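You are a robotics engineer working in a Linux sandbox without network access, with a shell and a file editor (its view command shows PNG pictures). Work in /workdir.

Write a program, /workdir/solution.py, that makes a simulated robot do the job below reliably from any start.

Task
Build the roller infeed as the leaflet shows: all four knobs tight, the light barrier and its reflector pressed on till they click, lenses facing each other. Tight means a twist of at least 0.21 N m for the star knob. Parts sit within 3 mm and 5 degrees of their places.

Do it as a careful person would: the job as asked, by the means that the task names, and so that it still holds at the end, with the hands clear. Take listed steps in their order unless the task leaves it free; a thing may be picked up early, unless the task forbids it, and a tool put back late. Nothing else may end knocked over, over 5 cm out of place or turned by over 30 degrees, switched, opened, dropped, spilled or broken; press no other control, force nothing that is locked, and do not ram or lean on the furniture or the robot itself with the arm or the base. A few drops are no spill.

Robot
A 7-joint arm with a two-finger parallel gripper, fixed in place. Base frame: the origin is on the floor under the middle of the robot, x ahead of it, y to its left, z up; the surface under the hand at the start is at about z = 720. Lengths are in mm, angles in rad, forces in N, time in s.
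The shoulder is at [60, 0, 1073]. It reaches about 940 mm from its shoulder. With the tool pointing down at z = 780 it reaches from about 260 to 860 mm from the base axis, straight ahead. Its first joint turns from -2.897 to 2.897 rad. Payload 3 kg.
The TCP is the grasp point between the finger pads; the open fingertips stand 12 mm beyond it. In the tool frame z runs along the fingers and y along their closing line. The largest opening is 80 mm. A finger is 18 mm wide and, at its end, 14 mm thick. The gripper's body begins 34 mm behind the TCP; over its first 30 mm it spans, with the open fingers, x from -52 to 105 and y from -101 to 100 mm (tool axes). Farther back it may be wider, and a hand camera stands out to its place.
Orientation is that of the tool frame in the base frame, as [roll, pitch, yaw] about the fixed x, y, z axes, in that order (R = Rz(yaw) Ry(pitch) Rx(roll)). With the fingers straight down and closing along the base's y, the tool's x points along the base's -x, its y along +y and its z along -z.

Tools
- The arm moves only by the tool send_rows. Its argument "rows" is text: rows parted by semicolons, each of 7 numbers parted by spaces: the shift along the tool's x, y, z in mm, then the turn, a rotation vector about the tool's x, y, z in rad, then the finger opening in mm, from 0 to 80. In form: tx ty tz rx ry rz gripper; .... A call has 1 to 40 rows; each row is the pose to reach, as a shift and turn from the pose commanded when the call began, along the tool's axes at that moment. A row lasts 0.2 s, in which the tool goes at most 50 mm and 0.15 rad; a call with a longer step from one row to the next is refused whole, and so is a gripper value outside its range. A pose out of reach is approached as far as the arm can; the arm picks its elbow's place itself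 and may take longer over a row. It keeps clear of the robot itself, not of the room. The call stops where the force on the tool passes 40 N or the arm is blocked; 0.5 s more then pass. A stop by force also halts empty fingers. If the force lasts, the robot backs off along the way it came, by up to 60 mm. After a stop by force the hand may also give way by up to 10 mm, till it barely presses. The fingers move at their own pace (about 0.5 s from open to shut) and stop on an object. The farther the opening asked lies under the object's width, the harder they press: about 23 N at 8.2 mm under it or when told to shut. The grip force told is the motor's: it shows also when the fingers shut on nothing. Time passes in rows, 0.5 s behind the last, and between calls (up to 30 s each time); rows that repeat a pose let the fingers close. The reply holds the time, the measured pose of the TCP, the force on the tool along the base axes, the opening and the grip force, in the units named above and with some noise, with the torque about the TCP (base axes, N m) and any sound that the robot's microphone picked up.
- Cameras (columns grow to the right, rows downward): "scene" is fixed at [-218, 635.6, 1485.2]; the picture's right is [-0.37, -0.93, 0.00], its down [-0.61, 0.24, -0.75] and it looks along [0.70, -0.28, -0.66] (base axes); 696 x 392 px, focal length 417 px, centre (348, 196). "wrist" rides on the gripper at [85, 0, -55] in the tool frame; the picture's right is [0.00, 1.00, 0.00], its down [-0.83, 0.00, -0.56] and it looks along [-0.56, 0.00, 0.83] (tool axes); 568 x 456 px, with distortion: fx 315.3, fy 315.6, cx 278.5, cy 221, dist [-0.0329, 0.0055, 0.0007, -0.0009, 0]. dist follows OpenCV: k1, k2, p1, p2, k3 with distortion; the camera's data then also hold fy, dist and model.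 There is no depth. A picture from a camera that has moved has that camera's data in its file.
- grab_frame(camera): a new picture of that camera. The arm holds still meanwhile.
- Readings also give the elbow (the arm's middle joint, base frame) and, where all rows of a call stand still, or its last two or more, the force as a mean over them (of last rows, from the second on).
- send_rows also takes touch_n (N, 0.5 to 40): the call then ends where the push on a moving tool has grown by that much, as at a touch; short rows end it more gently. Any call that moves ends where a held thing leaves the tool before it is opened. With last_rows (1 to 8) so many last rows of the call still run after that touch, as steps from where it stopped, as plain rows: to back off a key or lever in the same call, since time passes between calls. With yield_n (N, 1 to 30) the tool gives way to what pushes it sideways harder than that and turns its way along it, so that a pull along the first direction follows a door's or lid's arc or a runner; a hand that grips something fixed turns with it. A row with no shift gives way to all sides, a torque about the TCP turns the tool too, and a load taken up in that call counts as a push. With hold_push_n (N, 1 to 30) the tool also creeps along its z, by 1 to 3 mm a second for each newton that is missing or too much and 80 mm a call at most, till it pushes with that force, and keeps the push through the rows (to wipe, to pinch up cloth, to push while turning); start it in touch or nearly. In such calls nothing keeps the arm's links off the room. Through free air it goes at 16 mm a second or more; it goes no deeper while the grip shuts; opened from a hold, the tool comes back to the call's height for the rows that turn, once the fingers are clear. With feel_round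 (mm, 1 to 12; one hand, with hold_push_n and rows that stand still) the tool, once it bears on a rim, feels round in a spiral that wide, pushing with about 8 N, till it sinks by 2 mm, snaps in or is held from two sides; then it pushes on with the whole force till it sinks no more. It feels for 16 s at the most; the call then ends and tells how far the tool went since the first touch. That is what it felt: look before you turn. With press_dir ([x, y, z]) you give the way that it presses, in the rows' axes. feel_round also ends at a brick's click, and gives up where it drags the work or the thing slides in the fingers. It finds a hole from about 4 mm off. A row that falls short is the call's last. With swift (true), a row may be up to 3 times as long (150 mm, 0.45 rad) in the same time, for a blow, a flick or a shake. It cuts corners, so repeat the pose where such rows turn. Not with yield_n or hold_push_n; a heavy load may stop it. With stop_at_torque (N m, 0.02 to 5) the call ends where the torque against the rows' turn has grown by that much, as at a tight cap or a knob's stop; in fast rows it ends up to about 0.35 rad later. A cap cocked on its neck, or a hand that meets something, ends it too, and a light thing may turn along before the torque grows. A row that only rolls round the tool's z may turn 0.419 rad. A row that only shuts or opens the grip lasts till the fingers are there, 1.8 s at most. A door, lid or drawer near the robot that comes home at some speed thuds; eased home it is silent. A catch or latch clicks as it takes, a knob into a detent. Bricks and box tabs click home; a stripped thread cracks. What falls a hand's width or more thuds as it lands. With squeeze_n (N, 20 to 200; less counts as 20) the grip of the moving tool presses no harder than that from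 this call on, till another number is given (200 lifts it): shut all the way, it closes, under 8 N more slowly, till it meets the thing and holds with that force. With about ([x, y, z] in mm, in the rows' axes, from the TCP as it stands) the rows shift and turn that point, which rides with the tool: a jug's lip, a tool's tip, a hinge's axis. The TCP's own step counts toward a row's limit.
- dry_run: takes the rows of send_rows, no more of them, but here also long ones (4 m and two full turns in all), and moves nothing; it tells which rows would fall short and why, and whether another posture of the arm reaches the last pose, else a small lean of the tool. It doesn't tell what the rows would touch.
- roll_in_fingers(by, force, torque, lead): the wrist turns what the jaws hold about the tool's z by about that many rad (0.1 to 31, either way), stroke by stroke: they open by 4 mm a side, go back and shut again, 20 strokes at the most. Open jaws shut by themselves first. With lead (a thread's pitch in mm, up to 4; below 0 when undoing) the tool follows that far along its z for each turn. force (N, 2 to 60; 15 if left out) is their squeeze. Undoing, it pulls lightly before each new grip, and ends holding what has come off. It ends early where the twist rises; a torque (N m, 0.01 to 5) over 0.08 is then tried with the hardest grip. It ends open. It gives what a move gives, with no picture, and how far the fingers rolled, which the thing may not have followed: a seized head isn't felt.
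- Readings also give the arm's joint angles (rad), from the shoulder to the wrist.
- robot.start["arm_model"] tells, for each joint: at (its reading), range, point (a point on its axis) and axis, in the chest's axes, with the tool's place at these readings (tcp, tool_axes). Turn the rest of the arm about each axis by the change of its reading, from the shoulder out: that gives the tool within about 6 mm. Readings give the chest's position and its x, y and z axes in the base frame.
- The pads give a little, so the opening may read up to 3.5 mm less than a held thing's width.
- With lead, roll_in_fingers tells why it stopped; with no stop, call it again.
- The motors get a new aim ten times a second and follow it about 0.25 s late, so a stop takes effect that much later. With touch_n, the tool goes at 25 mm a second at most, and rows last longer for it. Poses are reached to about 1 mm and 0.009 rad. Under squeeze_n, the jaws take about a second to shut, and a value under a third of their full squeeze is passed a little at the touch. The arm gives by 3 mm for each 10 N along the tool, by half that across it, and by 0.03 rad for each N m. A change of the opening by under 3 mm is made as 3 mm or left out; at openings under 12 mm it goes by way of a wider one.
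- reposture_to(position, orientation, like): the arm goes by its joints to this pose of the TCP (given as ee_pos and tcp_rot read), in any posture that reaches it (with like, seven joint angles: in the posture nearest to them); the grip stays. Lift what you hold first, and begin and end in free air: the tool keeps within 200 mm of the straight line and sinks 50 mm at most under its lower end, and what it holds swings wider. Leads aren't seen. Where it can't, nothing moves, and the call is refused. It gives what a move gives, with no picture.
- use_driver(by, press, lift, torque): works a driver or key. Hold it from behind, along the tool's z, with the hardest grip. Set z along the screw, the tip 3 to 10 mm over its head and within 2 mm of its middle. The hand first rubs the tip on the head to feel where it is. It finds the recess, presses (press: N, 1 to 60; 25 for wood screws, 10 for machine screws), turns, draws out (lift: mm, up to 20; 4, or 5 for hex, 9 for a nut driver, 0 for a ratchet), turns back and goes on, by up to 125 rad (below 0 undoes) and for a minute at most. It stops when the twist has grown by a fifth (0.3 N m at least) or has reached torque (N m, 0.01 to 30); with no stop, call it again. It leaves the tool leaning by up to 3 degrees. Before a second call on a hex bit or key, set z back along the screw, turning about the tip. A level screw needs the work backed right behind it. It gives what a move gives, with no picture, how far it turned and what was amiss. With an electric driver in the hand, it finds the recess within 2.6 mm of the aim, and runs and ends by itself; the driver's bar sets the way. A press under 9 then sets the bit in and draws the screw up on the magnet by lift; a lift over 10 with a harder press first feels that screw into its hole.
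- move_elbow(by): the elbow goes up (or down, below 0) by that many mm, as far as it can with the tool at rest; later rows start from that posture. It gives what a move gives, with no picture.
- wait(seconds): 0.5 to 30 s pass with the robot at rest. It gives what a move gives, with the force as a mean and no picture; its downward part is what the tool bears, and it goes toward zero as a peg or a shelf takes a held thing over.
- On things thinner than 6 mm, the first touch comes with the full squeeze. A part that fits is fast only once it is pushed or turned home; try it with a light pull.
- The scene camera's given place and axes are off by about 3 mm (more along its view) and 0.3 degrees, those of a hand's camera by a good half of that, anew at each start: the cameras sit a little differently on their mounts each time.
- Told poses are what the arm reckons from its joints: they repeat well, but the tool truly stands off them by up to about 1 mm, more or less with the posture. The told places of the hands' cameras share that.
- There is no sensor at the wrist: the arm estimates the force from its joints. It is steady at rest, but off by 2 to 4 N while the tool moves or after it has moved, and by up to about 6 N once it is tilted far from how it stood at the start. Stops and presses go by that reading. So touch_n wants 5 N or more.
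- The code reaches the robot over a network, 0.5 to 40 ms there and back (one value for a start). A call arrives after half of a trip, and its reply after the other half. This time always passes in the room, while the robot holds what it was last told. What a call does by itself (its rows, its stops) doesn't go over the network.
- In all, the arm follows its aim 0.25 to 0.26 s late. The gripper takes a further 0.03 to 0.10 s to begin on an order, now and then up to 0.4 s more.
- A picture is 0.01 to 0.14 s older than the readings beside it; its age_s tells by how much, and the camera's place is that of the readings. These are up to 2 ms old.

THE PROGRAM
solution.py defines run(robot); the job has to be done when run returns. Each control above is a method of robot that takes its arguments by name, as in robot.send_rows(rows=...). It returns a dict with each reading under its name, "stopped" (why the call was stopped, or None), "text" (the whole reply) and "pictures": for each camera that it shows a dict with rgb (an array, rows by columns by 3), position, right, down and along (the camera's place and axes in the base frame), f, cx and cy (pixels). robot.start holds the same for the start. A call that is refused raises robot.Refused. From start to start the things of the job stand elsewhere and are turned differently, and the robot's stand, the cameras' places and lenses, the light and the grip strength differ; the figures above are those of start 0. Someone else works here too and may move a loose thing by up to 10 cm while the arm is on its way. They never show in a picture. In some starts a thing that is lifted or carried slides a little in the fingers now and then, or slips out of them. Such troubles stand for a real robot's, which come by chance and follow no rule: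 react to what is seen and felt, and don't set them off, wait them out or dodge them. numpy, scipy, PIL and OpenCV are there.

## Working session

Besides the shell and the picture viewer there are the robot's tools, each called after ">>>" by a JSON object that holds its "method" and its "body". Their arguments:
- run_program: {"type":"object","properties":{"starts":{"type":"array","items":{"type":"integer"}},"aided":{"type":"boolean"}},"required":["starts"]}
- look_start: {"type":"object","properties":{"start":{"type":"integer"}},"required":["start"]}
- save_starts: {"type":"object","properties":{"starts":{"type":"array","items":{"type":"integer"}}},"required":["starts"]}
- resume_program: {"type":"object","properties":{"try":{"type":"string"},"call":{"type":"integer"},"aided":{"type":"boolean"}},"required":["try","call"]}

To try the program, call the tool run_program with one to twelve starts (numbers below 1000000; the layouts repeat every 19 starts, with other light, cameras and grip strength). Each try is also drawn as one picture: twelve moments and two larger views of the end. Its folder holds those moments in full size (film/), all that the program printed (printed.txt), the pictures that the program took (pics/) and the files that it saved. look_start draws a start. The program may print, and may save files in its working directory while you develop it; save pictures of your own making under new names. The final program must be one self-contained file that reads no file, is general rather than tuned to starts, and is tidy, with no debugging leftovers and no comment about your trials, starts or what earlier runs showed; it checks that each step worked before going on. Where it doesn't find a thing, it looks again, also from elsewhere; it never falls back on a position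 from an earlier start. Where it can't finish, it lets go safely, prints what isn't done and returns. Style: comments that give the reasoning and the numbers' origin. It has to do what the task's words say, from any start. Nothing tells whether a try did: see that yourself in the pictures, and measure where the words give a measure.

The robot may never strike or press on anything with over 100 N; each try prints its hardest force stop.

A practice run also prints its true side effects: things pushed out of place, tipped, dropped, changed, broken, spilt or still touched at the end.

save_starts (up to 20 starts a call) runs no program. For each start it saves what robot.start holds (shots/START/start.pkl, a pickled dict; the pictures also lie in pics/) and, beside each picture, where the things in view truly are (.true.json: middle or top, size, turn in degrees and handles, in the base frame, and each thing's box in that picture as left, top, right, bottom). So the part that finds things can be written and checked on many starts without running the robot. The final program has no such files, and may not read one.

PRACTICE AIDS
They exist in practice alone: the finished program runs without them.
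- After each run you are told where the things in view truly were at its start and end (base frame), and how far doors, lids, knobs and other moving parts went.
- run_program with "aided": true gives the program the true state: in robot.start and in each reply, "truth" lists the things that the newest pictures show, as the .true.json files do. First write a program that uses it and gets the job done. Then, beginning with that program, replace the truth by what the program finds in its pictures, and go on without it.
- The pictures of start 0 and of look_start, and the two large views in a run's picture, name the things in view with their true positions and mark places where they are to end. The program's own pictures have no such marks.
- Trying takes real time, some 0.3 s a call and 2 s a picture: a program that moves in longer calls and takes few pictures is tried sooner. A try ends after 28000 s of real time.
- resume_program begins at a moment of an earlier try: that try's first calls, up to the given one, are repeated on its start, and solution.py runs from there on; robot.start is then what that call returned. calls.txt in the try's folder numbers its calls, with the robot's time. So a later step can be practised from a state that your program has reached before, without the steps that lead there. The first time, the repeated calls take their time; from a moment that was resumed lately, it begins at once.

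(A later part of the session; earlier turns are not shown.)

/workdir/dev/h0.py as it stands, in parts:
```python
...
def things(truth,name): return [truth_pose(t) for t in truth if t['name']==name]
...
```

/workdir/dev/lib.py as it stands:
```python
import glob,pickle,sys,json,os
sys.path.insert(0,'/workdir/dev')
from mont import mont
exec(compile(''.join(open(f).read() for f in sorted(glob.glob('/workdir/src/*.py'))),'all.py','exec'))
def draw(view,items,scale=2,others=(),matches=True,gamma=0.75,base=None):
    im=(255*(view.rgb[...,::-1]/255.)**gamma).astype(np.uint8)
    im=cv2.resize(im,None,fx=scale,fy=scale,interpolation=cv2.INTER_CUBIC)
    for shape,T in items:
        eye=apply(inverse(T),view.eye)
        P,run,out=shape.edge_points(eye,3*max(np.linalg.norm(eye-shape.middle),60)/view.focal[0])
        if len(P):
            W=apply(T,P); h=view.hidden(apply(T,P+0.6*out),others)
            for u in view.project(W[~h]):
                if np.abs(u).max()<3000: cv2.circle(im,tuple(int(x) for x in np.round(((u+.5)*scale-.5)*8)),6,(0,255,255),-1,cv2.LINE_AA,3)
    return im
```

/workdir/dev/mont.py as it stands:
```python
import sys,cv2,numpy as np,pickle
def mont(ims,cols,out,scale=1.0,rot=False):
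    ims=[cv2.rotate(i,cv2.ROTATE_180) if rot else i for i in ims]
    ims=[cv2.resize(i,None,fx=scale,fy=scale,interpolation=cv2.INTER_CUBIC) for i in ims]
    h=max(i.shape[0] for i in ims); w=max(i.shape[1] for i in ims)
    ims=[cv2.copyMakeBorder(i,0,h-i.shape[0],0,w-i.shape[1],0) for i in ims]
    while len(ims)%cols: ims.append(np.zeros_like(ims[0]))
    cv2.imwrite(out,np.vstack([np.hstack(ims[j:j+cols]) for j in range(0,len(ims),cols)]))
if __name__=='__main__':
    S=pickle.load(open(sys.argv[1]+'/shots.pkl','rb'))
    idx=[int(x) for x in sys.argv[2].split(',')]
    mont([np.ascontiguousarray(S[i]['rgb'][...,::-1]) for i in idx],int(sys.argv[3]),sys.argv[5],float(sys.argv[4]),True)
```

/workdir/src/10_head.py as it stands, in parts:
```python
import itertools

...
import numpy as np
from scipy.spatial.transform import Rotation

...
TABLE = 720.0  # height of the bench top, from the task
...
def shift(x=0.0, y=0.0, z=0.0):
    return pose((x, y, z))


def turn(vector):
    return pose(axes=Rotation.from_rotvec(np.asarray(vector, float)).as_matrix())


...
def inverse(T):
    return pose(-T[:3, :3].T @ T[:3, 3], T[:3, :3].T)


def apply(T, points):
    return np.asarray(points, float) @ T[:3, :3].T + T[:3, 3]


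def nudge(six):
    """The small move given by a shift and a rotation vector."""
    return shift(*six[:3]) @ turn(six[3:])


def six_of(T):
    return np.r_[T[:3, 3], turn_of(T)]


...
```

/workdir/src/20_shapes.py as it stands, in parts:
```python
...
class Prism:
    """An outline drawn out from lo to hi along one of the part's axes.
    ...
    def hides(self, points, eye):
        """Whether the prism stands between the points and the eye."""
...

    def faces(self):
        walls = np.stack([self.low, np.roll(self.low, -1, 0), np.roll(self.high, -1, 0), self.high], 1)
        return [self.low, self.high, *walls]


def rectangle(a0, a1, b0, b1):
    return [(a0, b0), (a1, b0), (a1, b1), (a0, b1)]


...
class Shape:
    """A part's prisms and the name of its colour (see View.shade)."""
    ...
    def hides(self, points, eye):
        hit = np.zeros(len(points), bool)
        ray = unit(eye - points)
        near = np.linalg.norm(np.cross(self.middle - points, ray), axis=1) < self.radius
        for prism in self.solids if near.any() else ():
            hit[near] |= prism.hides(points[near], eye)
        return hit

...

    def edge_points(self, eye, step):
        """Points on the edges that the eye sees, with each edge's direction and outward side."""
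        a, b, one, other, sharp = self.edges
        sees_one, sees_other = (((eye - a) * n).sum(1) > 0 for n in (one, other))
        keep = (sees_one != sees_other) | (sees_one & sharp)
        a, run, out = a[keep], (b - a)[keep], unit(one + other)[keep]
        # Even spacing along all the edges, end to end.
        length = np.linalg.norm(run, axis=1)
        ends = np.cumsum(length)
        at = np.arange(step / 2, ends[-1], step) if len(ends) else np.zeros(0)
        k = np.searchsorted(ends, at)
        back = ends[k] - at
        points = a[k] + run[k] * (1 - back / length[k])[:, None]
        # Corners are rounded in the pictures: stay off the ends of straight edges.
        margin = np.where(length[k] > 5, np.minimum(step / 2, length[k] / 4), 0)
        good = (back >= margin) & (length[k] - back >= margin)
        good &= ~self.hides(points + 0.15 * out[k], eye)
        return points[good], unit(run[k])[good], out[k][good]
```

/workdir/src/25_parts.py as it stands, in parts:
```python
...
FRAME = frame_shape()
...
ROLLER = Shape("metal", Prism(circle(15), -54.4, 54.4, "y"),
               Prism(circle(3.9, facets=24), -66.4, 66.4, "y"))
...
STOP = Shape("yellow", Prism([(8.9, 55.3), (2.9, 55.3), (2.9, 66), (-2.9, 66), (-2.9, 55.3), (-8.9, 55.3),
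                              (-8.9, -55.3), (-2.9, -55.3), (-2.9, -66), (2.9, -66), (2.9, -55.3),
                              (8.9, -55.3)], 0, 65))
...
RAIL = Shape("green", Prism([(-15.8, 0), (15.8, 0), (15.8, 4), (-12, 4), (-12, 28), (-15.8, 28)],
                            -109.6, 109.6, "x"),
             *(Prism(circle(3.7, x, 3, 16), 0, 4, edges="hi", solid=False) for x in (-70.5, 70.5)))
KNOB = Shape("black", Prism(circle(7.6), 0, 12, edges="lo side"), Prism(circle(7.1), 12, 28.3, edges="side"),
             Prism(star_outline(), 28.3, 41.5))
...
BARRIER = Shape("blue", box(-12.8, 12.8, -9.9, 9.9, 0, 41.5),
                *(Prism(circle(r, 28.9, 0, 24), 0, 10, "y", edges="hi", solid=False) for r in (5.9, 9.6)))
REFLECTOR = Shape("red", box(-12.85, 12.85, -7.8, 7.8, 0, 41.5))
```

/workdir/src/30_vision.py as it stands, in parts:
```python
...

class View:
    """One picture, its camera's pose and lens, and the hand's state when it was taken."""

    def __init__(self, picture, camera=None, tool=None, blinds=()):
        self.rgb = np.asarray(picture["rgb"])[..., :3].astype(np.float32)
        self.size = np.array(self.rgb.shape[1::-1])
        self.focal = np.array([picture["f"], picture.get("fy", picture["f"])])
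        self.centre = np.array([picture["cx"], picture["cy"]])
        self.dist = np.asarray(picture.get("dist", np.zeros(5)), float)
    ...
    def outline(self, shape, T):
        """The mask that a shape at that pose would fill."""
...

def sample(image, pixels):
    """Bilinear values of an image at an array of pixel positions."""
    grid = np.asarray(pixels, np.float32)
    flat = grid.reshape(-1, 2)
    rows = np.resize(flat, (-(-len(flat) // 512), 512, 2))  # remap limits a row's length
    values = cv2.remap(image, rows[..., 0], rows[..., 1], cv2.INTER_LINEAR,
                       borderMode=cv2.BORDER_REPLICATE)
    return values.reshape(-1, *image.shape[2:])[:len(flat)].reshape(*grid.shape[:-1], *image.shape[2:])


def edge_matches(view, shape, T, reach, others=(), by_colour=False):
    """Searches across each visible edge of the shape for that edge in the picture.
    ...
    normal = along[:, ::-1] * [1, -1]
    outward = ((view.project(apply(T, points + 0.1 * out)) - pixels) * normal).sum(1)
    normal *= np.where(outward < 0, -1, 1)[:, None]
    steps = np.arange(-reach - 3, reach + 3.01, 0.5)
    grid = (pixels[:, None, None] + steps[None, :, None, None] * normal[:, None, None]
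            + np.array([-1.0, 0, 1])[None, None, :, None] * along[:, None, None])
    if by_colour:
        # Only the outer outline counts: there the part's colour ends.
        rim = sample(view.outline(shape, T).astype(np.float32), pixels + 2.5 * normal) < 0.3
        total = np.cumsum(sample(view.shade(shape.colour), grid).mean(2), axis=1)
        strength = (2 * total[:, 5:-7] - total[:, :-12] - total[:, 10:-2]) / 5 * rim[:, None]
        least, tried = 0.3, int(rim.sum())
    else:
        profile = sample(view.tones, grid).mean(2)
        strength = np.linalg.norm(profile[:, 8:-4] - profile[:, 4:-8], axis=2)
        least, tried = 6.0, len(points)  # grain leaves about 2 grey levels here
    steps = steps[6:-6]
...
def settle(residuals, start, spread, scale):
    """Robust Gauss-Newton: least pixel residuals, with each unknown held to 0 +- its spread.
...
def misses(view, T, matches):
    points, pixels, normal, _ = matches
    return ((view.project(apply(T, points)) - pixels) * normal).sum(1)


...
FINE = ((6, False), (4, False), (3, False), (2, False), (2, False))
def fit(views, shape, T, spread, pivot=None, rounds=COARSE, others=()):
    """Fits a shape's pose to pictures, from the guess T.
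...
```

View /workdir/v/a.png

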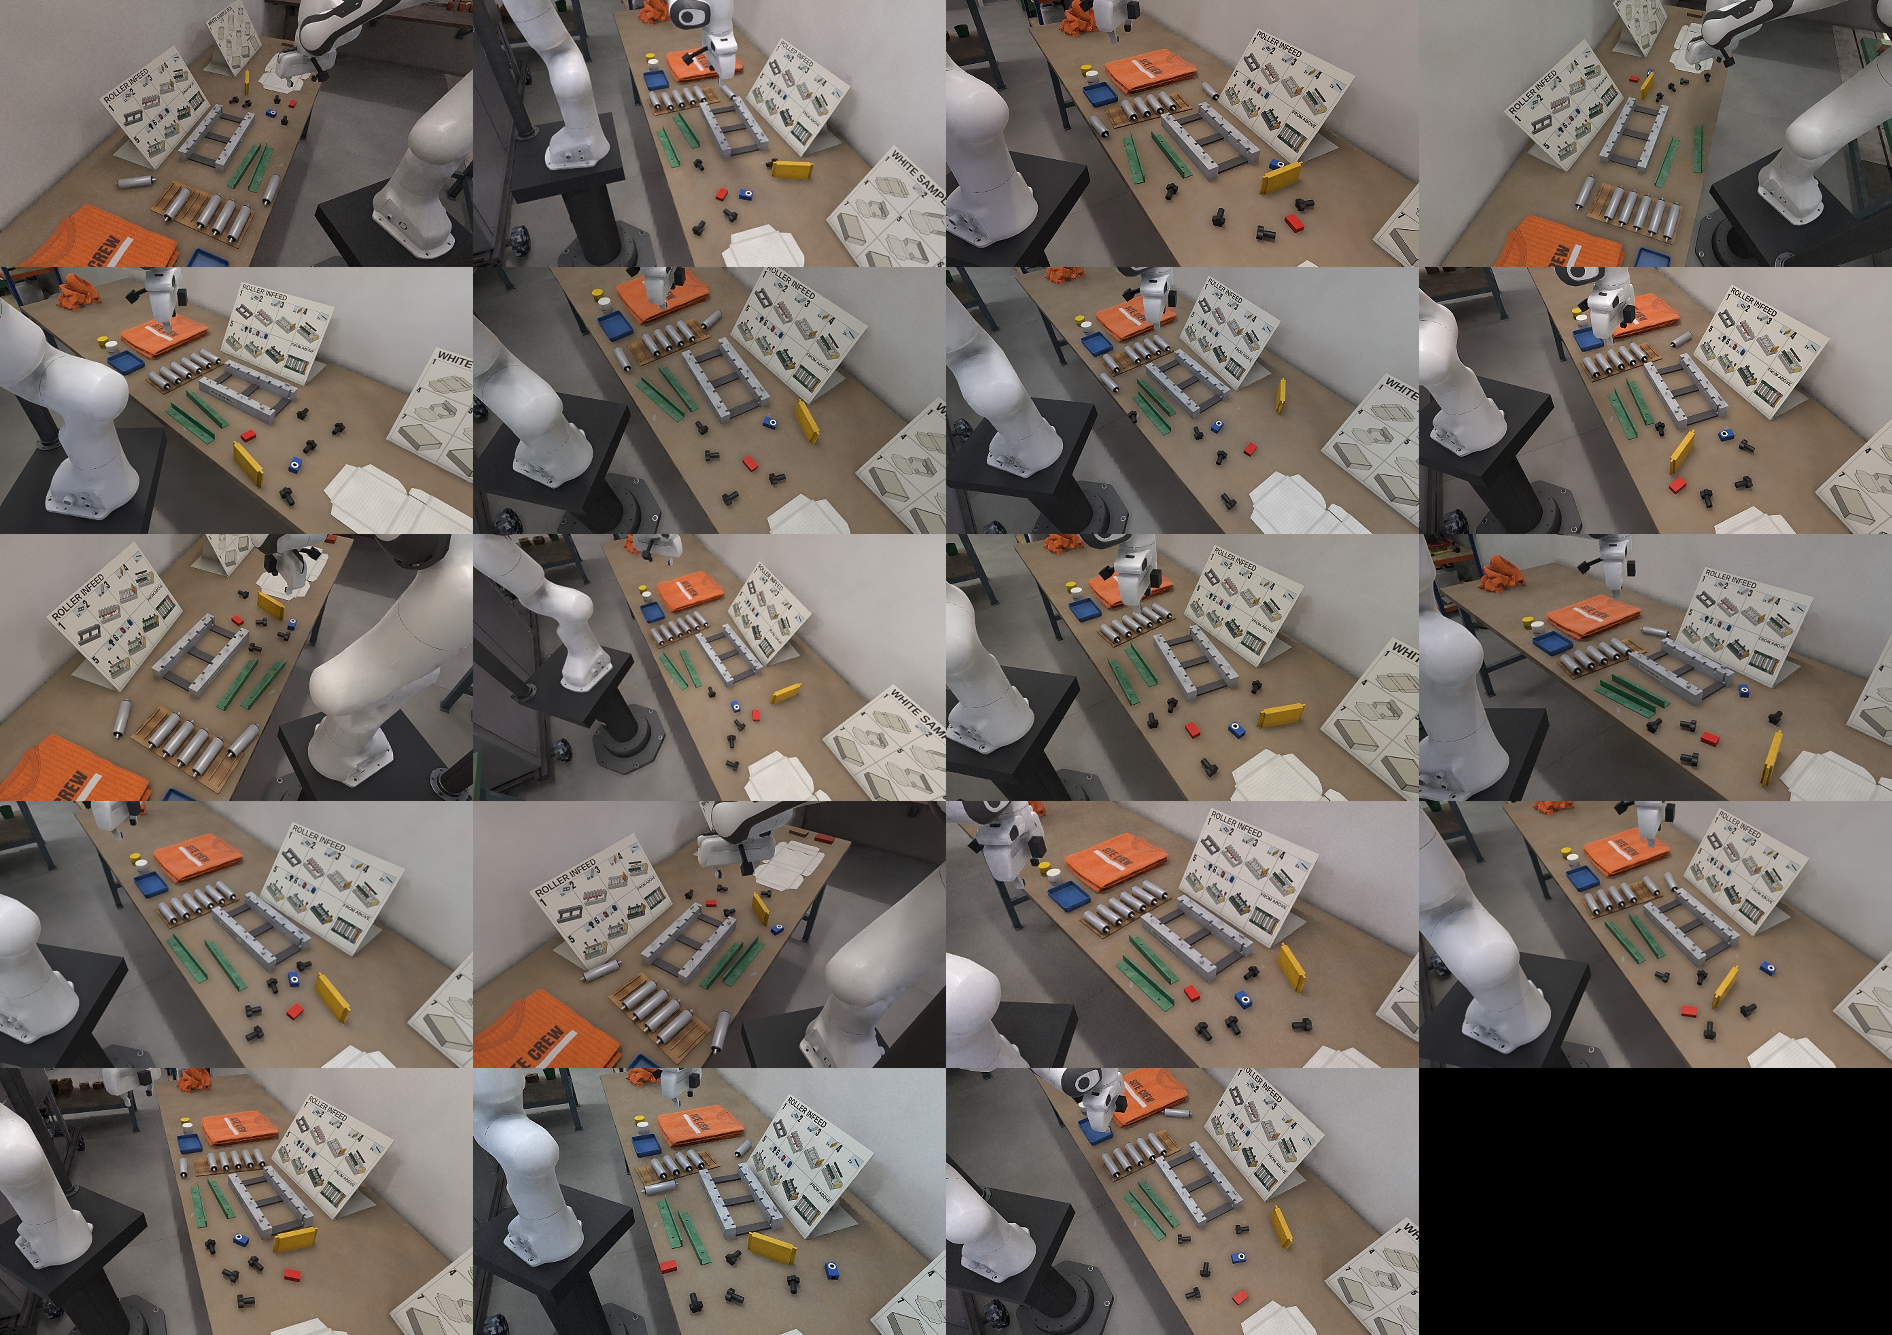

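```bash
cd /workdir/dev; cat > sv.py <<'E'
from lib import *
np.set_printoptions(suppress=True,precision=2,linewidth=200)
def load(start):
    d=glob.glob('/workdir/runs/02[01]_start%d'%start)[0]
    return [pickle.load(open(f,'rb')) for f in sorted(glob.glob(d+'/view*.pkl'))]
NAMES={'roller':ROLLER,'roller frame':FRAME,'guide rail':RAIL,'end stop':STOP,'star knob':KNOB,'light barrier':BARRIER,'reflector':REFLECTOR}
def truth_pose(t):
    c=np.array(t['centre'],float); y=np.radians(t['yaw']); n=t['name']
    if n=='roller': return shift(*c)@turn(Z*y)
    if n in('roller frame','guide rail','end stop'): return shift(c[0],c[1],TABLE)@turn(Z*y)
    if n=='star knob': y-=np.pi/2
    return shift(*c)@turn(Z*y)@turn(X*np.pi/2)@shift(0,0,-20.8)
def all_truth(P):
    out={}
    for p in P:
        for t in p['truth']: out[(t['name'],*np.round(np.array(t['centre'])/6))]=t
    return list(out.values())
if __name__=='__main__':
    P=load(int(sys.argv[1])); idx=eval(sys.argv[2])
    ims=[np.asarray(P[i]['rgb'])[...,2::-1] for i in idx]
    while len(ims)%3: ims.append(ims[0]*0)
    cv2.imwrite('/workdir/v/a.png',np.vstack([np.hstack(ims[k:k+3]) for k in range(0,len(ims),3)]))
E
cat > t7.py <<'E'
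from sv import *
def feats(rgb):
    L=np.log(cv2.GaussianBlur(rgb,(0,0),0.8)+4); r,g,b=L.transpose(2,0,1)
    return np.dstack([r-b,g-(r+b)/2,(r+g+b)/3])
acc={}
for s in range(20,39):
    P=load(s); V=[View(p) for p in P]; Fs=[feats(v.rgb) for v in V]
    al=np.concatenate([f[:280:4,::4].reshape(-1,3) for f in Fs[:12]])
    m=al[(al[:,0]>0.2)&(al[:,0]<0.8)&(abs(al[:,1])<0.1)]; c=np.median(m,0)
    for _ in range(5): c=np.median(al[(np.abs(al-c)[:,:2]<[0.08,0.04]).all(1)],0)
    br=[]
    for v,f,p in zip(V,Fs,P):
        b=(np.abs(f-c)[...,:2]<[0.08,0.04]).all(2); l=np.median(f[b][:,2]); br.append(l)
        for t in p['truth']:
            if t['name'] in NAMES:
                mk=cv2.erode(v.outline(NAMES[t['name']],truth_pose(t)),np.ones((5,5)))>0; mk[290:]=0
                acc.setdefault(t['name'],[]).append((f[mk]-[c[0],c[1],l])[::5])
        acc.setdefault('all',[]).append((f[:290:6,::6]-[c[0],c[1],l]).reshape(-1,3))
    print(s,c,np.array(br))
pickle.dump(acc,open('/tmp/acc.pkl','wb'))
for k,a in acc.items():
    a=np.concatenate(a); print(k,len(a)); print(np.percentile(a,[2,10,50,90,98],axis=0).T)
E
python t7.py
```

```text
20 [0.3  0.02 4.6 ] [4.57 4.52 4.55 4.61 4.57 4.56 4.57 4.58 4.66 4.57 4.6  4.64 4.56 4.47 4.44 4.54 4.4 ]
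21 [0.25 0.02 4.72] [4.7  4.71 4.68 4.65 4.69 4.75 4.67 4.65 4.74 4.79 4.74 4.78 4.69 4.58 4.63 4.65 4.62]
22 [0.24 0.03 4.62] [4.57 4.63 4.61 4.69 4.63 4.57 4.59 4.57 4.56 4.65 4.61 4.63 4.67 4.61 4.6  4.57 4.57]
23 [0.35 0.01 4.68] [4.71 4.62 4.71 4.69 4.6  4.7  4.69 4.61 4.74 4.77 4.68 4.59 4.68 4.62 4.65 4.64 4.57]
24 [0.26 0.01 4.59] [4.55 4.53 4.62 4.56 4.62 4.57 4.51 4.64 4.71 4.62 4.68 4.52 4.59 4.62 4.52 4.45 4.45]
25 [0.25 0.02 4.68] [4.63 4.65 4.66 4.68 4.68 4.58 4.69 4.68 4.68 4.72 4.81 4.73 4.66 4.71 4.68 4.68 4.59]
26 [ 0.44 -0.    4.51] [4.56 4.46 4.43 4.42 4.55 4.56 4.52 4.49 4.55 4.52 4.47 4.51 4.45 4.46 4.48 4.33 4.35]
27 [0.33 0.01 4.58] [4.55 4.59 4.58 4.5  4.57 4.59 4.51 4.61 4.52 4.6  4.6  4.65 4.62 4.53 4.58 4.56 4.41]
28 [0.29 0.01 4.65] [4.63 4.62 4.63 4.69 4.6  4.66 4.68 4.62 4.58 4.63 4.64 4.61 4.64 4.48 4.69 4.65 4.39]
29 [0.26 0.02 4.65] [4.64 4.63 4.64 4.61 4.66 4.66 4.57 4.6  4.67 4.72 4.61 4.57 4.75 4.67 4.62 4.65 4.58]
30 [0.25 0.01 4.69] [4.73 4.67 4.63 4.78 4.59 4.75 4.64 4.75 4.66 4.67 4.74 4.72 4.7  4.73 4.65 4.64 4.49]
31 [0.28 0.01 4.64] [4.75 4.56 4.65 4.71 4.52 4.61 4.59 4.59 4.63 4.68 4.64 4.71 4.63 4.58 4.48 4.6  4.36]
32 [0.36 0.02 4.66] [4.64 4.73 4.69 4.63 4.61 4.62 4.68 4.62 4.69 4.69 4.69 4.75 4.58 4.54 4.66 4.61 4.51]
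33 [0.34 0.01 4.73] [4.66 4.8  4.73 4.72 4.75 4.75 4.71 4.69 4.7  4.79 4.79 4.71 4.72 4.65 4.77 4.64 4.67]
34 [0.29 0.   4.72] [4.71 4.68 4.72 4.76 4.61 4.74 4.7  4.8  4.77 4.73 4.68 4.7  4.62 4.67 4.68 4.67 4.62]
35 [0.26 0.02 4.75] [4.79 4.72 4.65 4.68 4.72 4.76 4.74 4.76 4.82 4.72 4.71 4.81 4.75 4.68 4.64 4.76 4.71]
36 [0.28 0.01 4.66] [4.73 4.69 4.62 4.74 4.64 4.66 4.53 4.58 4.6  4.65 4.77 4.66 4.68 4.64 4.5  4.62 4.54]
37 [0.26 0.02 4.65] [4.67 4.66 4.63 4.6  4.64 4.65 4.62 4.62 4.7  4.63 4.72 4.63 4.61 4.6  4.6  4.5  4.54]
38 [0.26 0.03 4.61] [4.61 4.6  4.72 4.54 4.6  4.65 4.53 4.58 4.58 4.62 4.58 4.54 4.58 4.49 4.58 4.52 4.48]
roller frame 1689875
[[-0.37 -0.35 -0.32 -0.25 -0.14]
 [-0.07 -0.05 -0.03 -0.02 -0.01]
 [-0.72 -0.39  0.18  0.53  0.62]]
roller 262586
[[-0.36 -0.35 -0.33 -0.25 -0.05]
 [-0.05 -0.04 -0.03 -0.02 -0.02]
 [-1.47 -0.19  0.29  0.5   0.66]]
guide rail 345066
[[-0.6  -0.5  -0.41 -0.34 -0.17]
 [ 0.14  0.18  0.24  0.45  0.59]
 [-1.22 -1.04 -0.09  0.08  0.16]]
end stop 48784
[[ 0.59  0.71  1.15  1.54  1.69]
 [ 0.21  0.27  0.43  0.61  0.67]
 [-0.79 -0.63 -0.41  0.21  0.31]]
star knob 43360
[[-0.36 -0.33 -0.29 -0.11 -0.01]
 [-0.06 -0.05 -0.03 -0.01  0.01]
 [-1.62 -1.35 -0.89 -0.54 -0.34]]
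light barrier 17477
[[-1.38 -1.27 -0.98 -0.29 -0.23]
 [-0.14 -0.12 -0.09 -0.02 -0.01]
 [-1.17 -0.9  -0.1   0.53  0.73]]
reflector 14877
[[ 0.41  0.48  0.74  1.06  1.3 ]
 [-0.56 -0.53 -0.47 -0.35 -0.2 ]
 [-1.22 -0.94 -0.11  0.13  0.19]]
all 1503565
[[-0.47 -0.34 -0.03  0.05  0.97]
 [-0.07 -0.04 -0.    0.01  0.26]
 [-0.95 -0.36 -0.    0.42  0.58]]
```

```bash
cd /workdir/dev; cat > t8.py <<'E'
from sv import *
acc=pickle.load(open('/tmp/acc.pkl','rb'))
ims=[]
for k,a in acc.items():
    a=np.concatenate(a)
    H=np.histogram2d(a[:,1],a[:,0],bins=[200,400],range=[[-1,1],[-2,2]])[0][::-1]
    H2=np.histogram2d(a[:,2],a[:,0],bins=[200,400],range=[[-2,1],[-2,2]])[0][::-1]
    im=np.vstack([cv2.applyColorMap((255*np.log1p(h)/np.log1p(h.max())).astype(np.uint8),cv2.COLORMAP_INFERNO) for h in (H,H2)])
    for x in range(0,400,50): im[::4,x]=200
    for y in range(0,200,25): im[y,::4]=200
    for y in (200,233,267,300,333,367): im[y,::4]=200
    cv2.putText(im,k,(5,15),0,0.5,(255,255,255)); ims.append(im)
mont(ims,4,'/workdir/v/a.png')
E
python t8.py
```

```text
(no output)
```

View /workdir/v/a.png

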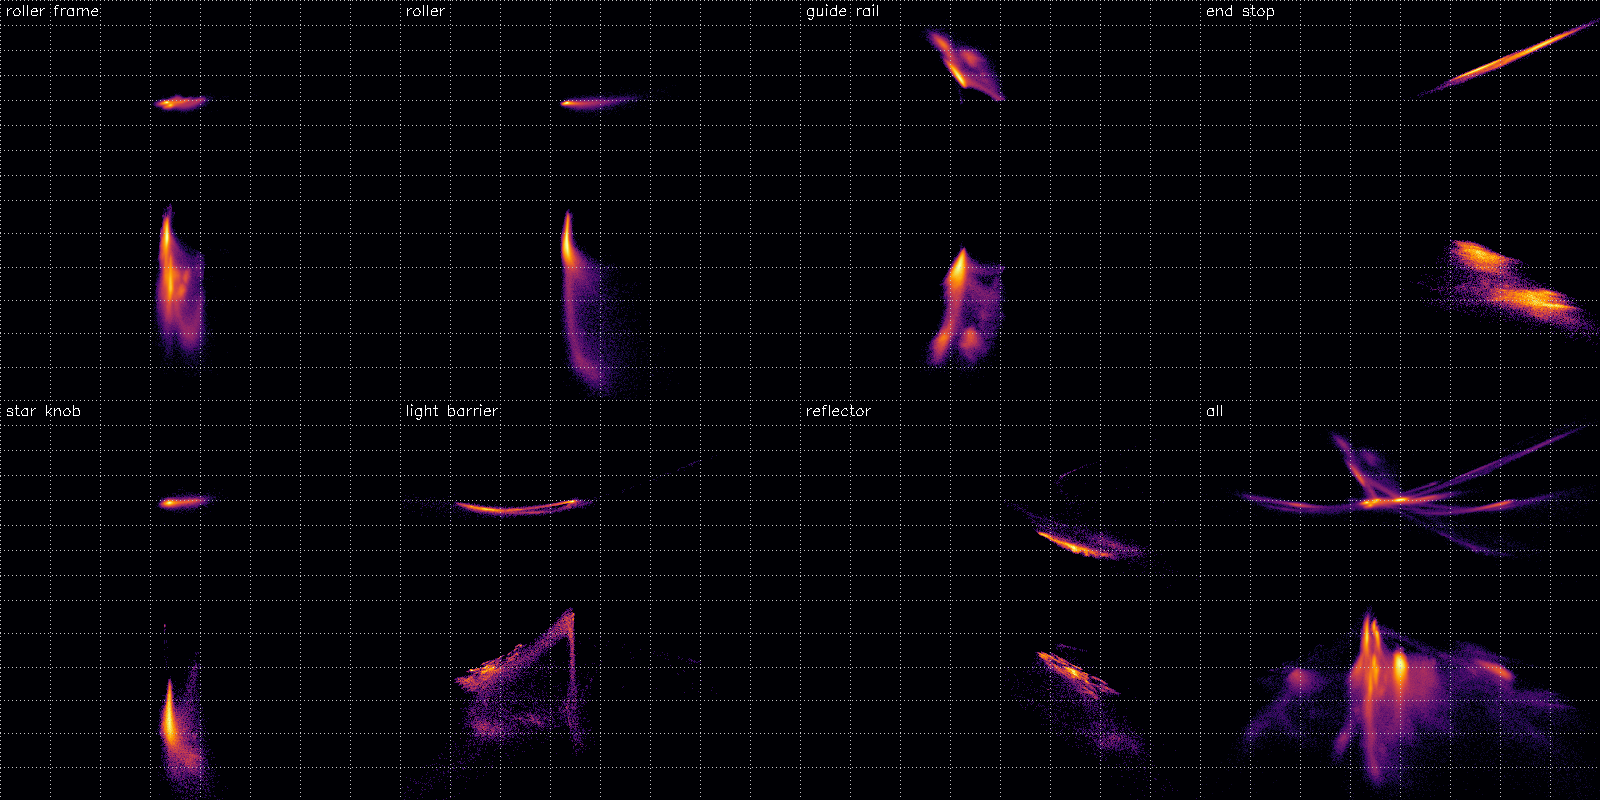

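```bash
cd /workdir; cp -r src src_old; python - <<'E'
import re
s=open('src/30_vision.py').read()
a=s.index('class View:'); b=s.index('def sample(')
new='''# Ranges of warmth, greenness and lightness (see hues), each taken from the bench top's. That
# cancels a camera's colour cast and exposure. Grey lies 0.3 below the bench in warmth.
COLOURS = {"bench": ((-0.13, 0.15), (-0.07, 0.07), (-0.9, 0.5)),
           "metal": ((-0.55, -0.2), (-0.12, 0.05), (-0.45, 9)),
           "black": ((-0.6, -0.06), (-0.15, 0.1), (-9, -0.45)),
           "green": ((-9, -0.12), (0.1, 9), (-9, 9)),
           "yellow": ((0.4, 9), (0.17, 9), (-9, 9)),
           "red": ((0.1, 9), (-9, -0.24), (-9, 9)),
           "blue": ((-9, -0.55), (-0.3, 0.12), (-9, 9))}


def hues(rgb):
    """Warmth, greenness and lightness. As logarithms, the first two don't change in a shadow."""
    red, green, blue = np.log(cv2.GaussianBlur(rgb, (0, 0), 0.8) + 4).transpose(2, 0, 1)
    return np.dstack([red - blue, green - (red + blue) / 2, (red + green + blue) / 3])


class Camera:
    """What is learnt about a camera: how it truly sits on its mount, and how it shows the bench."""

    def __init__(self):
        self.mount, self.tint = np.eye(4), None

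    def learn_tint(self, views):
        """The bench is the common colour that is 0.3 warmer than the common grey."""
        seen = np.concatenate([hues(v.rgb)[::3, ::3, :2].reshape(-1, 2) for v in views])
        counts, warmth = np.histogram(seen[np.abs(seen[:, 1]) < 0.12, 0], 150, (-0.5, 1))
        counts = ndimage.gaussian_filter1d(counts.astype(float), 3)
        self.tint = np.array([warmth[30 + np.argmax(counts[30:] * counts[:-30])], 0])
        for width in (0.12, 0.06, 0.04):
            self.tint = np.median(seen[(np.abs(seen - self.tint) < (0.08, width)).all(1)], axis=0)


class View:
    """One picture with its camera's pose and lens, and the hand's pose when it was taken."""

    def __init__(self, picture, camera, tool=None, blinds=()):
        self.rgb = np.asarray(picture["rgb"])[..., :3].astype(np.float32)
        self.size = np.array(self.rgb.shape[1::-1])
        self.focal = np.array([picture["f"], picture.get("fy", picture["f"])])
        self.centre = np.array([picture["cx"], picture["cy"]])
        self.dist = np.asarray(picture.get("dist", np.zeros(5)), float)
        axes = np.c_[picture["right"], picture["down"], picture["along"]]
        self.told = pose(picture["position"], Rotation.from_matrix(axes).as_matrix())
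        self.camera, self.tool = camera, tool
        self.blinds = list(blinds)  # (shape, pose) of what rides in front of the lens
        red, green, blue = self.rgb.transpose(2, 0, 1)
        # Brightness and two colour differences: linear in the pixels, so blur doesn't move an edge.
        self.tones = np.dstack([(red + green + blue) / 3, red - blue, green - (red + blue) / 2])
        self.shades = {}

    @property
    def pose(self):
        return self.told @ self.camera.mount

    @property
    def eye(self):
        return self.pose[:3, 3]

    def project(self, points):
        """Pixels of points in the base frame (OpenCV's distortion model)."""
        local = apply(inverse(self.pose), points)
        depth = np.maximum(local[..., 2], 1e-3)
        x, y = (local[..., 0] / depth).clip(-2, 2), (local[..., 1] / depth).clip(-2, 2)
        k1, k2, p1, p2, k3 = self.dist
        r2 = x * x + y * y
        gain = 1 + r2 * (k1 + r2 * (k2 + r2 * k3)) + 2 * (p1 * y + p2 * x)
        return np.stack([x * gain + p2 * r2, y * gain + p1 * r2], -1) * self.focal + self.centre

    def within(self, pixels, margin=3):
        return ((pixels >= margin) & (pixels <= self.size - 1 - margin)).all(-1)

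    def hidden(self, points, others=()):
        hit = np.zeros(len(points), bool)
        for shape, T in [*self.blinds, *others]:
            back = inverse(T)
            hit |= shape.hides(apply(back, points), apply(back, self.eye))
        return hit

    def outline(self, *things):
        """The mask that these (shape, pose) fill."""
        mask = np.zeros(self.rgb.shape[:2], np.uint8)
        for shape, T in things:
            for prism in shape.solids:
                rims = self.project(apply(T, np.stack([prism.low, prism.high])))
                low, high = np.round(rims * 8).astype(np.int32)
                walls = np.stack([low, np.roll(low, -1, 0), np.roll(high, -1, 0), high], 1)
                for face in (low, high, *walls):
                    cv2.fillPoly(mask, [face], 1, shift=3)
        return mask

    def clear(self, others=()):
        """The mask of what is neither a finger nor one of these things."""
        return 1 - cv2.dilate(self.outline(*self.blinds, *others), np.ones((5, 5), np.uint8))

    def shade(self, colour):
        """For each pixel, from 0 to 1, how well it has this colour."""
        if colour not in self.shades:
            seen = hues(self.rgb) - np.r_[self.camera.tint, 0].astype(np.float32)
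            bench = (np.abs(seen[..., :2]) < (0.08, 0.04)).all(2)
            seen[..., 2] -= np.median(seen[..., 2][bench] if bench.mean() > 0.01 else seen[..., 2])
            low, high = np.float32(COLOURS[colour]).T
            room = np.minimum(seen - low, high - seen) / np.float32([0.08, 0.04, 0.2])
            self.shades[colour] = (0.5 + room.min(2)).clip(0, 1)
        return self.shades[colour]


'''
s=s[:a]+new+s[b:]
s=s.replace("view.outline(shape, T).astype","view.outline((shape, T)).astype")
open('src/30_vision.py','w').write(s)
h=open('src/10_head.py').read().replace("from scipy.spatial.transform","from scipy import ndimage\nfrom scipy.spatial.transform")
open('src/10_head.py','w').write(h)
s=open('src/20_shapes.py').read()
a=s.index('    def faces(self):'); b=s.index('def rectangle')
s=s[:a].rstrip()+'\n\n\n'+s[b:]
s=s.replace('''    def edge_points(self, eye, step):''','''    @functools.cached_property
    def probes(self):
        """Random points in the shape and in a shell round it, to compare with what is seen."""
        low, high = self.corners.min(0) - 9, self.corners.max(0) + 9
        points = np.random.default_rng(0).uniform(low, high, (6000, 3))
        distance = self.distance(points)
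        return points[distance < -0.5][:70], points[(distance > 4) & (distance < 9)][:130]

    def edge_points(self, eye, step):''')
open('src/20_shapes.py','w').write(s)
h=open('src/10_head.py').read().replace("import itertools","import functools\nimport itertools")
open('src/10_head.py','w').write(h)
E
cat > src/35_search.py <<'E'
# ---------------------------------------------------------------------------
# Searching for a part whose pose isn't known.
# ---------------------------------------------------------------------------

class Volume:
    """A box of cells over the bench, each with the share of the views that show a colour there.

    Things already known say nothing, for or against, about the cells in line with them.
    """

    def __init__(self, views, colour, region, cell, known=()):
        self.origin, size = region
        self.cell, self.corner = cell, np.array([-size[0] / 2, -size[1] / 2, cell / 2])
        self.count = (np.array(size) // cell).astype(int)
        points = apply(self.origin, self.corner + cell * np.indices(self.count).reshape(3, -1).T)
        votes, voters = np.zeros((2, len(points)))
        for view in views:
            pixels = view.project(points)
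            inside = view.within(pixels)
            if inside.any():
                clear = view.clear(known).astype(np.float32)
                seen = sample(np.dstack([view.shade(colour) * clear, clear]), pixels[inside])
                votes[inside] += seen[:, 0]
                voters[inside] += seen[:, 1]
        # A cell that no view shows counts as half filled.
        self.filled = (((votes + 0.1) / (voters + 0.2)) ** 2).reshape(self.count)

    def peaks(self, height, most):
        """Places at that height which are fuller than their surroundings."""
        layer = self.filled[..., int(min(height // self.cell, self.count[2] - 1))]
        spot = ndimage.gaussian_filter(layer, 6 / self.cell) - ndimage.gaussian_filter(layer, 22 / self.cell)
        found = np.argwhere((spot == ndimage.maximum_filter(spot, 5)) & (spot > 0.08))
        found = found[np.argsort(-spot[tuple(found.T)])[:most]]
        return np.c_[self.corner[:2] + self.cell * found, np.full(len(found), height)]

    def score(self, shape, axes, middles):
        """How full each pose of the shape is, less how full the shell round it is."""
        means = []
        for probes in shape.probes:
            points = (probes - shape.middle) @ axes.transpose(0, 2, 1) + middles[:, None]
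            index = np.rint((points - self.corner) / self.cell).astype(int).clip(0, self.count - 1)
            filled = self.filled[index[..., 0], index[..., 1], index[..., 2]]
            means.append(np.where(points[..., 2] > -2, filled, 0).mean(1))
        return means[0] - means[1]

    def search(self, shape, rests, most, anchor=None):
        """The likeliest poses of a shape: resting in one of these ways or, with none, anyhow.

        Its anchor is tried on every peak at many turns; the best tries then climb by random steps.
        """
        rng = np.random.default_rng(0)
        lever = shape.middle - (shape.middle if anchor is None else anchor)
        if rests:
            yaws = Rotation.from_rotvec(np.outer(np.radians(np.arange(0, 360, 10)), Z)).as_matrix()
            tries = [(yaws @ rest[:3, :3], self.peaks(apply(rest, shape.middle - lever)[2], 150))
                     for rest in rests]
        else:
            tries = [(Rotation.random(200, rng).as_matrix(), self.peaks(height, 8))
                     for height in range(10, int(self.cell * self.count[2]), 10)]
        axes = np.concatenate([np.tile(turns, (len(places), 1, 1)) for turns, places in tries])
        middles = np.concatenate([np.repeat(places, len(turns), 0) for turns, places in tries])
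        middles += axes @ lever
        scores = self.score(shape, axes, middles)
        best = np.argsort(-scores)[:600]
        if not len(best):
            return []
        axes, middles, scores = axes[best], middles[best], scores[best]
        free = np.array([1, 1, 0, 0, 0, 1] if rests else [1] * 6)
        for size in np.geomspace(8, 1.5, 40 if rests else 80):
            step = rng.normal(size=(len(best), 6)) * size * free * (rng.random((len(best), 6)) < 0.6)
            new_axes = Rotation.from_rotvec(step[:, 3:] / shape.radius).as_matrix() @ axes
            new = self.score(shape, new_axes, middles + step[:, :3])
            up = new > scores
            axes[up], middles[up], scores[up] = new_axes[up], (middles + step[:, :3])[up], new[up]
        found = []
        for k in np.argsort(-scores):
            T = self.origin @ pose(middles[k] - axes[k] @ shape.middle, axes[k])
            if scores[k] > 0.08 and len(found) < most and all(shape.apart(T, U) > 7 for U, _ in found):
                found.append((T, scores[k]))
        return found
E
python - <<'E'
s=open('/workdir/src/20_shapes.py').read()
s=s.replace('''    @functools.cached_property
    def probes''','''    def apart(self, T, U):
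        """How far the shape at T sticks out of the shape at U."""
        step = max(len(self.corners) // 24, 1)
        return self.distance(apply(inverse(U) @ T, self.corners[::step])).max()

    @functools.cached_property
    def probes''')
open('/workdir/src/20_shapes.py','w').write(s)
E
cd dev; cat > t9.py <<'E'
from sv import *
import time
for k in range(19):
    s=pickle.load(open('/workdir/shots/%d/start.pkl'%k,'rb')); cam=Camera(); v=View(s['pictures']['scene'],cam); cam.learn_tint([v])
    tr=json.load(open(glob.glob('/workdir/shots/%d/pics/*scene.true.json'%k)[0]))
    tr=tr if isinstance(tr,list) else tr['things']
    F=[truth_pose(t) for t in tr if t['name']=='roller frame'][0]
    t0=time.time(); vol=Volume([v],'metal',(shift(300,0,TABLE),(1300,1900,56)),7)
    C=vol.search(FRAME,[np.eye(4)],4,anchor=np.array([0,74,30.])); t1=time.time(); out=[]
    for T,sc in C:
        T2,q,n=fit([v],FRAME,T,[15,15,3,.005,.005,.1],rounds=((6,False),(4,False),(3,False),(2,False),(2,False)))
        d=six_of(inverse(F)@T2); out.append('%.2f q%.2f n%d d%.0f %.0f|'%(sc,q,n,np.linalg.norm(d[:3]),np.degrees(d[5])))
    print(k,cam.tint,'%.1f %.1f'%(t1-t0,time.time()-t1),*out)
E
python t9.py
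```

```text
0 [0.36 0.01] 0.4 0.1 0.47 q0.93 n102 d14 -179| 0.45 q0.77 n83 d69 -179| 0.44 q0.66 n67 d83 0| 0.43 q0.74 n81 d69 -179|
1 [0.31 0.  ] 0.3 0.1 0.50 q0.99 n107 d11 -0| 0.49 q0.87 n97 d38 -0| 0.49 q0.89 n101 d38 -0| 0.49 q0.89 n87 d26 -0|
2 [0.36 0.01] 0.3 0.1 0.51 q0.83 n116 d7 180| 0.49 q0.36 n53 d5 171| 0.48 q0.42 n61 d3 -174| 0.46 q0.80 n105 d50 180|
3 [0.31 0.02] 0.3 0.1 0.59 q1.00 n92 d7 0| 0.58 q1.00 n93 d7 0| 0.54 q1.00 n91 d7 0| 0.52 q0.82 n94 d50 0|
4 [0.33 0.02] 0.3 0.1 0.47 q1.00 n120 d1 0| 0.46 q1.00 n122 d1 0| 0.42 q0.14 n15 d671 -38| 0.42 q0.16 n14 d693 -16|
5 [0.3  0.02] 0.4 0.1 0.54 q0.43 n56 d14 -3| 0.53 q1.00 n143 d7 0| 0.53 q1.00 n141 d7 0| 0.50 q0.84 n108 d54 0|
6 [0.26 0.01] 0.3 0.1 0.47 q0.93 n101 d18 -180| 0.47 q1.00 n115 d3 0| 0.45 q0.75 n79 d69 0| 0.44 q0.81 n86 d17 -180|
7 [0.34 0.01] 0.3 0.1 0.55 q1.00 n129 d3 -0| 0.51 q1.00 n129 d3 -0| 0.48 q0.41 n55 d13 -5| 0.48 q0.90 n111 d47 -1|
8 [0.37 0.02] 0.3 0.1 0.49 q1.00 n132 d3 -0| 0.48 q0.83 n109 d11 -0| 0.48 q0.31 n41 d15 -8| 0.47 q0.29 n39 d25 -10|
9 [0.33 0.01] 0.3 0.1 0.46 q0.94 n85 d31 -180| 0.45 q0.70 n66 d84 0| 0.43 q0.92 n91 d17 -180| 0.43 q0.94 n84 d31 -180|
10 [0.34 0.02] 0.3 0.1 0.55 q0.94 n105 d2 -179| 0.52 q0.93 n103 d2 -179| 0.52 q0.84 n118 d8 -180| 0.48 q0.40 n49 d13 -174|
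11 [0.3  0.01] 0.3 0.1 0.39 q0.16 n23 d540 167| 0.36 q0.19 n20 d667 -5| 0.36 q0.44 n59 d14 173| 0.36 q0.75 n98 d9 -180|
12 [0.27 0.01] 0.3 0.1 0.44 q0.83 n116 d5 180| 0.40 q0.25 n31 d273 -146| 0.40 q0.30 n36 d365 177| 0.39 q0.89 n126 d31 180|
13 [0.34 0.01] 0.3 0.1 0.52 q0.36 n52 d19 -3| 0.52 q0.35 n49 d22 -4| 0.51 q1.00 n131 d4 -0| 0.49 q0.83 n109 d7 -0|
14 [ 0.33 -0.  ] 0.3 0.1 0.49 q1.00 n153 d3 1| 0.47 q0.53 n82 d5 -1| 0.44 q0.42 n63 d18 -9| 0.43 q0.38 n52 d272 -35|
15 [0.33 0.01] 0.3 0.1 0.46 q1.00 n126 d2 0| 0.45 q0.35 n43 d21 172| 0.45 q1.00 n127 d2 0| 0.44 q0.33 n41 d25 -9|
16 [0.33 0.01] 0.3 0.1 0.52 q0.40 n52 d18 -8| 0.47 q0.36 n42 d65 -10| 0.47 q0.90 n115 d51 0| 0.45 q0.40 n49 d25 9|
17 [0.22 0.02] 0.3 0.1 0.51 q1.00 n140 d3 0| 0.45 q0.85 n120 d3 -180| 0.43 q0.58 n70 d273 4| 0.42 q0.53 n63 d269 7|
18 [0.3  0.01] 0.3 0.1 0.55 q1.00 n118 d10 1| 0.52 q1.00 n117 d11 1| 0.50 q0.92 n110 d10 -179| 0.49 q0.88 n105 d57 1|
```

```bash
cd /workdir/dev; cat > t10.py <<'E'
from sv import *
import time
def fingers(gap):
    g=gap/2
    o=np.array([(g-1,13),(g+16,13),(g+16,-8),(g+28,-25),(g+28,-40),(g+8,-40),(g+8,-22),(g-1,-11)])
    return Shape('black',Prism(o,-11.5,11.5,'x'),Prism(o*[-1,1],-11.5,11.5,'x'))
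def resting(shape,v):
    R=turn(v); c=apply(R,shape.corners); m=apply(R,shape.middle)
    return shift(-m[0],-m[1],-c[:,2].min())@R
Q=np.pi/2
RESTS={'roller':[shift(0,0,15),shift(0,0,21)],'end stop':[np.eye(4),resting(STOP,Y*Q)],'guide rail':[np.eye(4),resting(RAIL,X*Q)],
 'star knob':[resting(KNOB,v) for v in (X*Q,X*0,X*2*Q)],'light barrier':[resting(BARRIER,v) for v in (X*Q,X*0,Y*Q)],'reflector':[resting(REFLECTOR,v) for v in (X*Q,X*0,Y*Q)]}
def views_of(s):
    P=load(s); cam=Camera(); V=[View(p,cam,p['tool'],[(fingers(p['gap']),p['tool'])]) for p in P]; cam.learn_tint(V)
    return P,V,cam
def calibrate(V,cam,F):
    def setc(x):
        cam.mount=nudge(x[6:]); return F@nudge(x[:6])
    x=np.zeros(12)
    for reach in (10,6,4,2,2):
        T=setc(x); M=[edge_matches(v,FRAME,T,reach) for v in V]
        def res(x):
            T=setc(x); return np.concatenate([misses(v,T,m) for v,m in zip(V,M)])
        x,C=settle(res,x,[5,5,1,.003,.003,.02,3,3,3,.005,.005,.005],0.6*reach)
    return setc(x),x,res(x).std()
if __name__=='__main__':
  for s in eval(sys.argv[1]):
    P,V,cam=views_of(s); tr=all_truth(P); Ft=[truth_pose(t) for t in tr if t['name']=='roller frame'][0]
    t0=time.time(); S=V[0:8:2]+V[8:12]
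    C=Volume(S,'metal',(Ft@shift(30,20,0),(500,400,56)),5).search(FRAME,[np.eye(4)],2,anchor=np.array([0,74,30.]))
    R=[fit(S,FRAME,T@turn(Z*a),[15,15,1,.005,.005,.1],rounds=((10,False),)+FINE) for T,_ in C for a in (0,np.pi)]
    F=max(R,key=lambda r:r[1])[0]; t1=time.time()
    F,x,sd=calibrate(S+V[12:],cam,F)
    print(s,'frame',[round(r[1],2) for r in R],six_of(inverse(Ft)@F),'mount',x[6:9],x[9:]*1000,'%.2f %.1f %.1f'%(sd,t1-t0,time.time()-t1))
    pickle.dump((F,cam.mount),open('/tmp/cal%d.pkl'%s,'wb'))
E
python t10.py 'range(20,39)'
```

```text
20 frame [0.88, 0.72, 0.87, 0.72] [-0.38  0.39 -2.06 -0.    0.   -0.01] mount [0.38 0.19 3.16] [-3.13 -2.58  0.36] 0.25 1.8 0.6
21 frame [0.8, 0.99, 0.24, 0.22] [-0.48 -0.89  0.47 -0.    0.   -0.  ] mount [ 0.05  1.12 -0.77] [-1.19  2.5  -1.79] 0.25 1.7 0.6
22 frame [0.93, 0.76, 0.93, 0.76] [-0.56 -0.51 -0.49  0.   -0.   -0.  ] mount [-0.03 -1.37 -0.38] [1.33 1.3  0.25] 0.37 1.7 0.6
23 frame [0.94, 0.76, 0.94, 0.76] [ 0.02 -1.37 -0.61 -0.    0.    0.  ] mount [ 0.37 -0.46 -1.11] [-0.13  0.14  2.3 ] 0.27 1.7 0.5
24 frame [0.97, 0.79, 0.97, 0.79] [ 0.72  0.87 -0.87  0.    0.    0.  ] mount [-1.01 -0.4   1.77] [-0.29 -2.92  2.89] 0.32 1.6 0.6
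25 frame [0.95, 0.77, 0.95, 0.77] [ 1.03 -0.44 -0.03 -0.    0.    0.  ] mount [-0.49  0.02 -1.51] [-1.04  0.2  -1.98] 0.23 1.7 0.5
26 frame [0.97, 0.8, 0.97, 0.26] [ 0.81  0.49 -0.87 -0.   -0.   -0.01] mount [-0.27  1.29 -0.97] [-1.7   0.94  1.99] 0.27 1.7 0.6
27 frame [0.9, 0.73, 0.89, 0.72] [-0.36  0.   -0.45 -0.    0.   -0.01] mount [2.4  1.51 1.8 ] [-1.15  0.44 -0.2 ] 0.25 1.7 0.6
28 frame [0.79, 0.66, 0.79, 0.66] [ 0.49  0.68 -1.12  0.    0.    0.  ] mount [ 0.48 -0.53 -4.7 ] [-1.96 -1.37  1.3 ] 0.24 1.7 0.6
29 frame [0.8, 0.99, 0.79, 0.99] [ 0.7   0.38 -0.86  0.   -0.    0.01] mount [-1.17 -0.28 -0.97] [-0.22 -0.53  2.38] 0.25 1.7 0.6
30 frame [0.98, 0.8, 0.97, 0.8] [ 0.93  0.16 -0.66  0.   -0.    0.  ] mount [ 0.26 -0.43  2.  ] [-3.17  2.51 -2.89] 0.25 1.8 0.6
31 frame [0.99, 0.8, 0.71, 0.7] [ 0.61  0.11 -0.24 -0.   -0.   -0.  ] mount [ 0.72  0.61 -0.37] [-2.26  1.42 -0.38] 0.31 1.7 0.5
32 frame [0.89, 0.72, 0.89, 0.72] [-0.26  1.53 -0.91  0.    0.   -0.01] mount [1.14 1.19 2.18] [2.51 0.17 1.06] 0.22 1.6 0.5
33 frame [0.99, 0.81, 0.99, 0.81] [ 0.11  0.24 -0.13  0.   -0.    0.01] mount [-1.55  0.13  2.3 ] [2.86 0.59 1.37] 0.27 1.6 0.5
34 frame [0.9, 0.76, 0.9, 0.76] [-0.83  1.08 -0.95  0.    0.    0.  ] mount [ 1.69  1.29 -1.02] [-1.84  0.89 -1.96] 0.27 1.6 0.5
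35 frame [0.99, 0.81, 0.99, 0.81] [-0.39  0.6  -0.04 -0.    0.    0.01] mount [ 0.36  0.39 -0.05] [-0.42  3.42 -1.23] 0.31 1.6 0.5
36 frame [0.96, 0.79, 0.24, 0.22] [ 0.42 -0.22 -0.73 -0.    0.    0.  ] mount [ 1.56  2.26 -0.99] [-1.07 -0.06 -1.25] 0.24 1.6 0.5
37 frame [0.86, 0.7, 0.86, 0.7] [ 1.45 -0.29 -0.2  -0.   -0.    0.01] mount [0.82 0.64 0.49] [ 1.58 -1.39  3.28] 0.32 1.7 0.6
38 frame [0.98, 0.79, 0.18, 0.16] [-1.01  0.01 -0.56 -0.    0.    0.  ] mount [ 0.26 -0.9   0.5 ] [ 1.03  0.86 -2.42] 0.26 1.7 0.5
```

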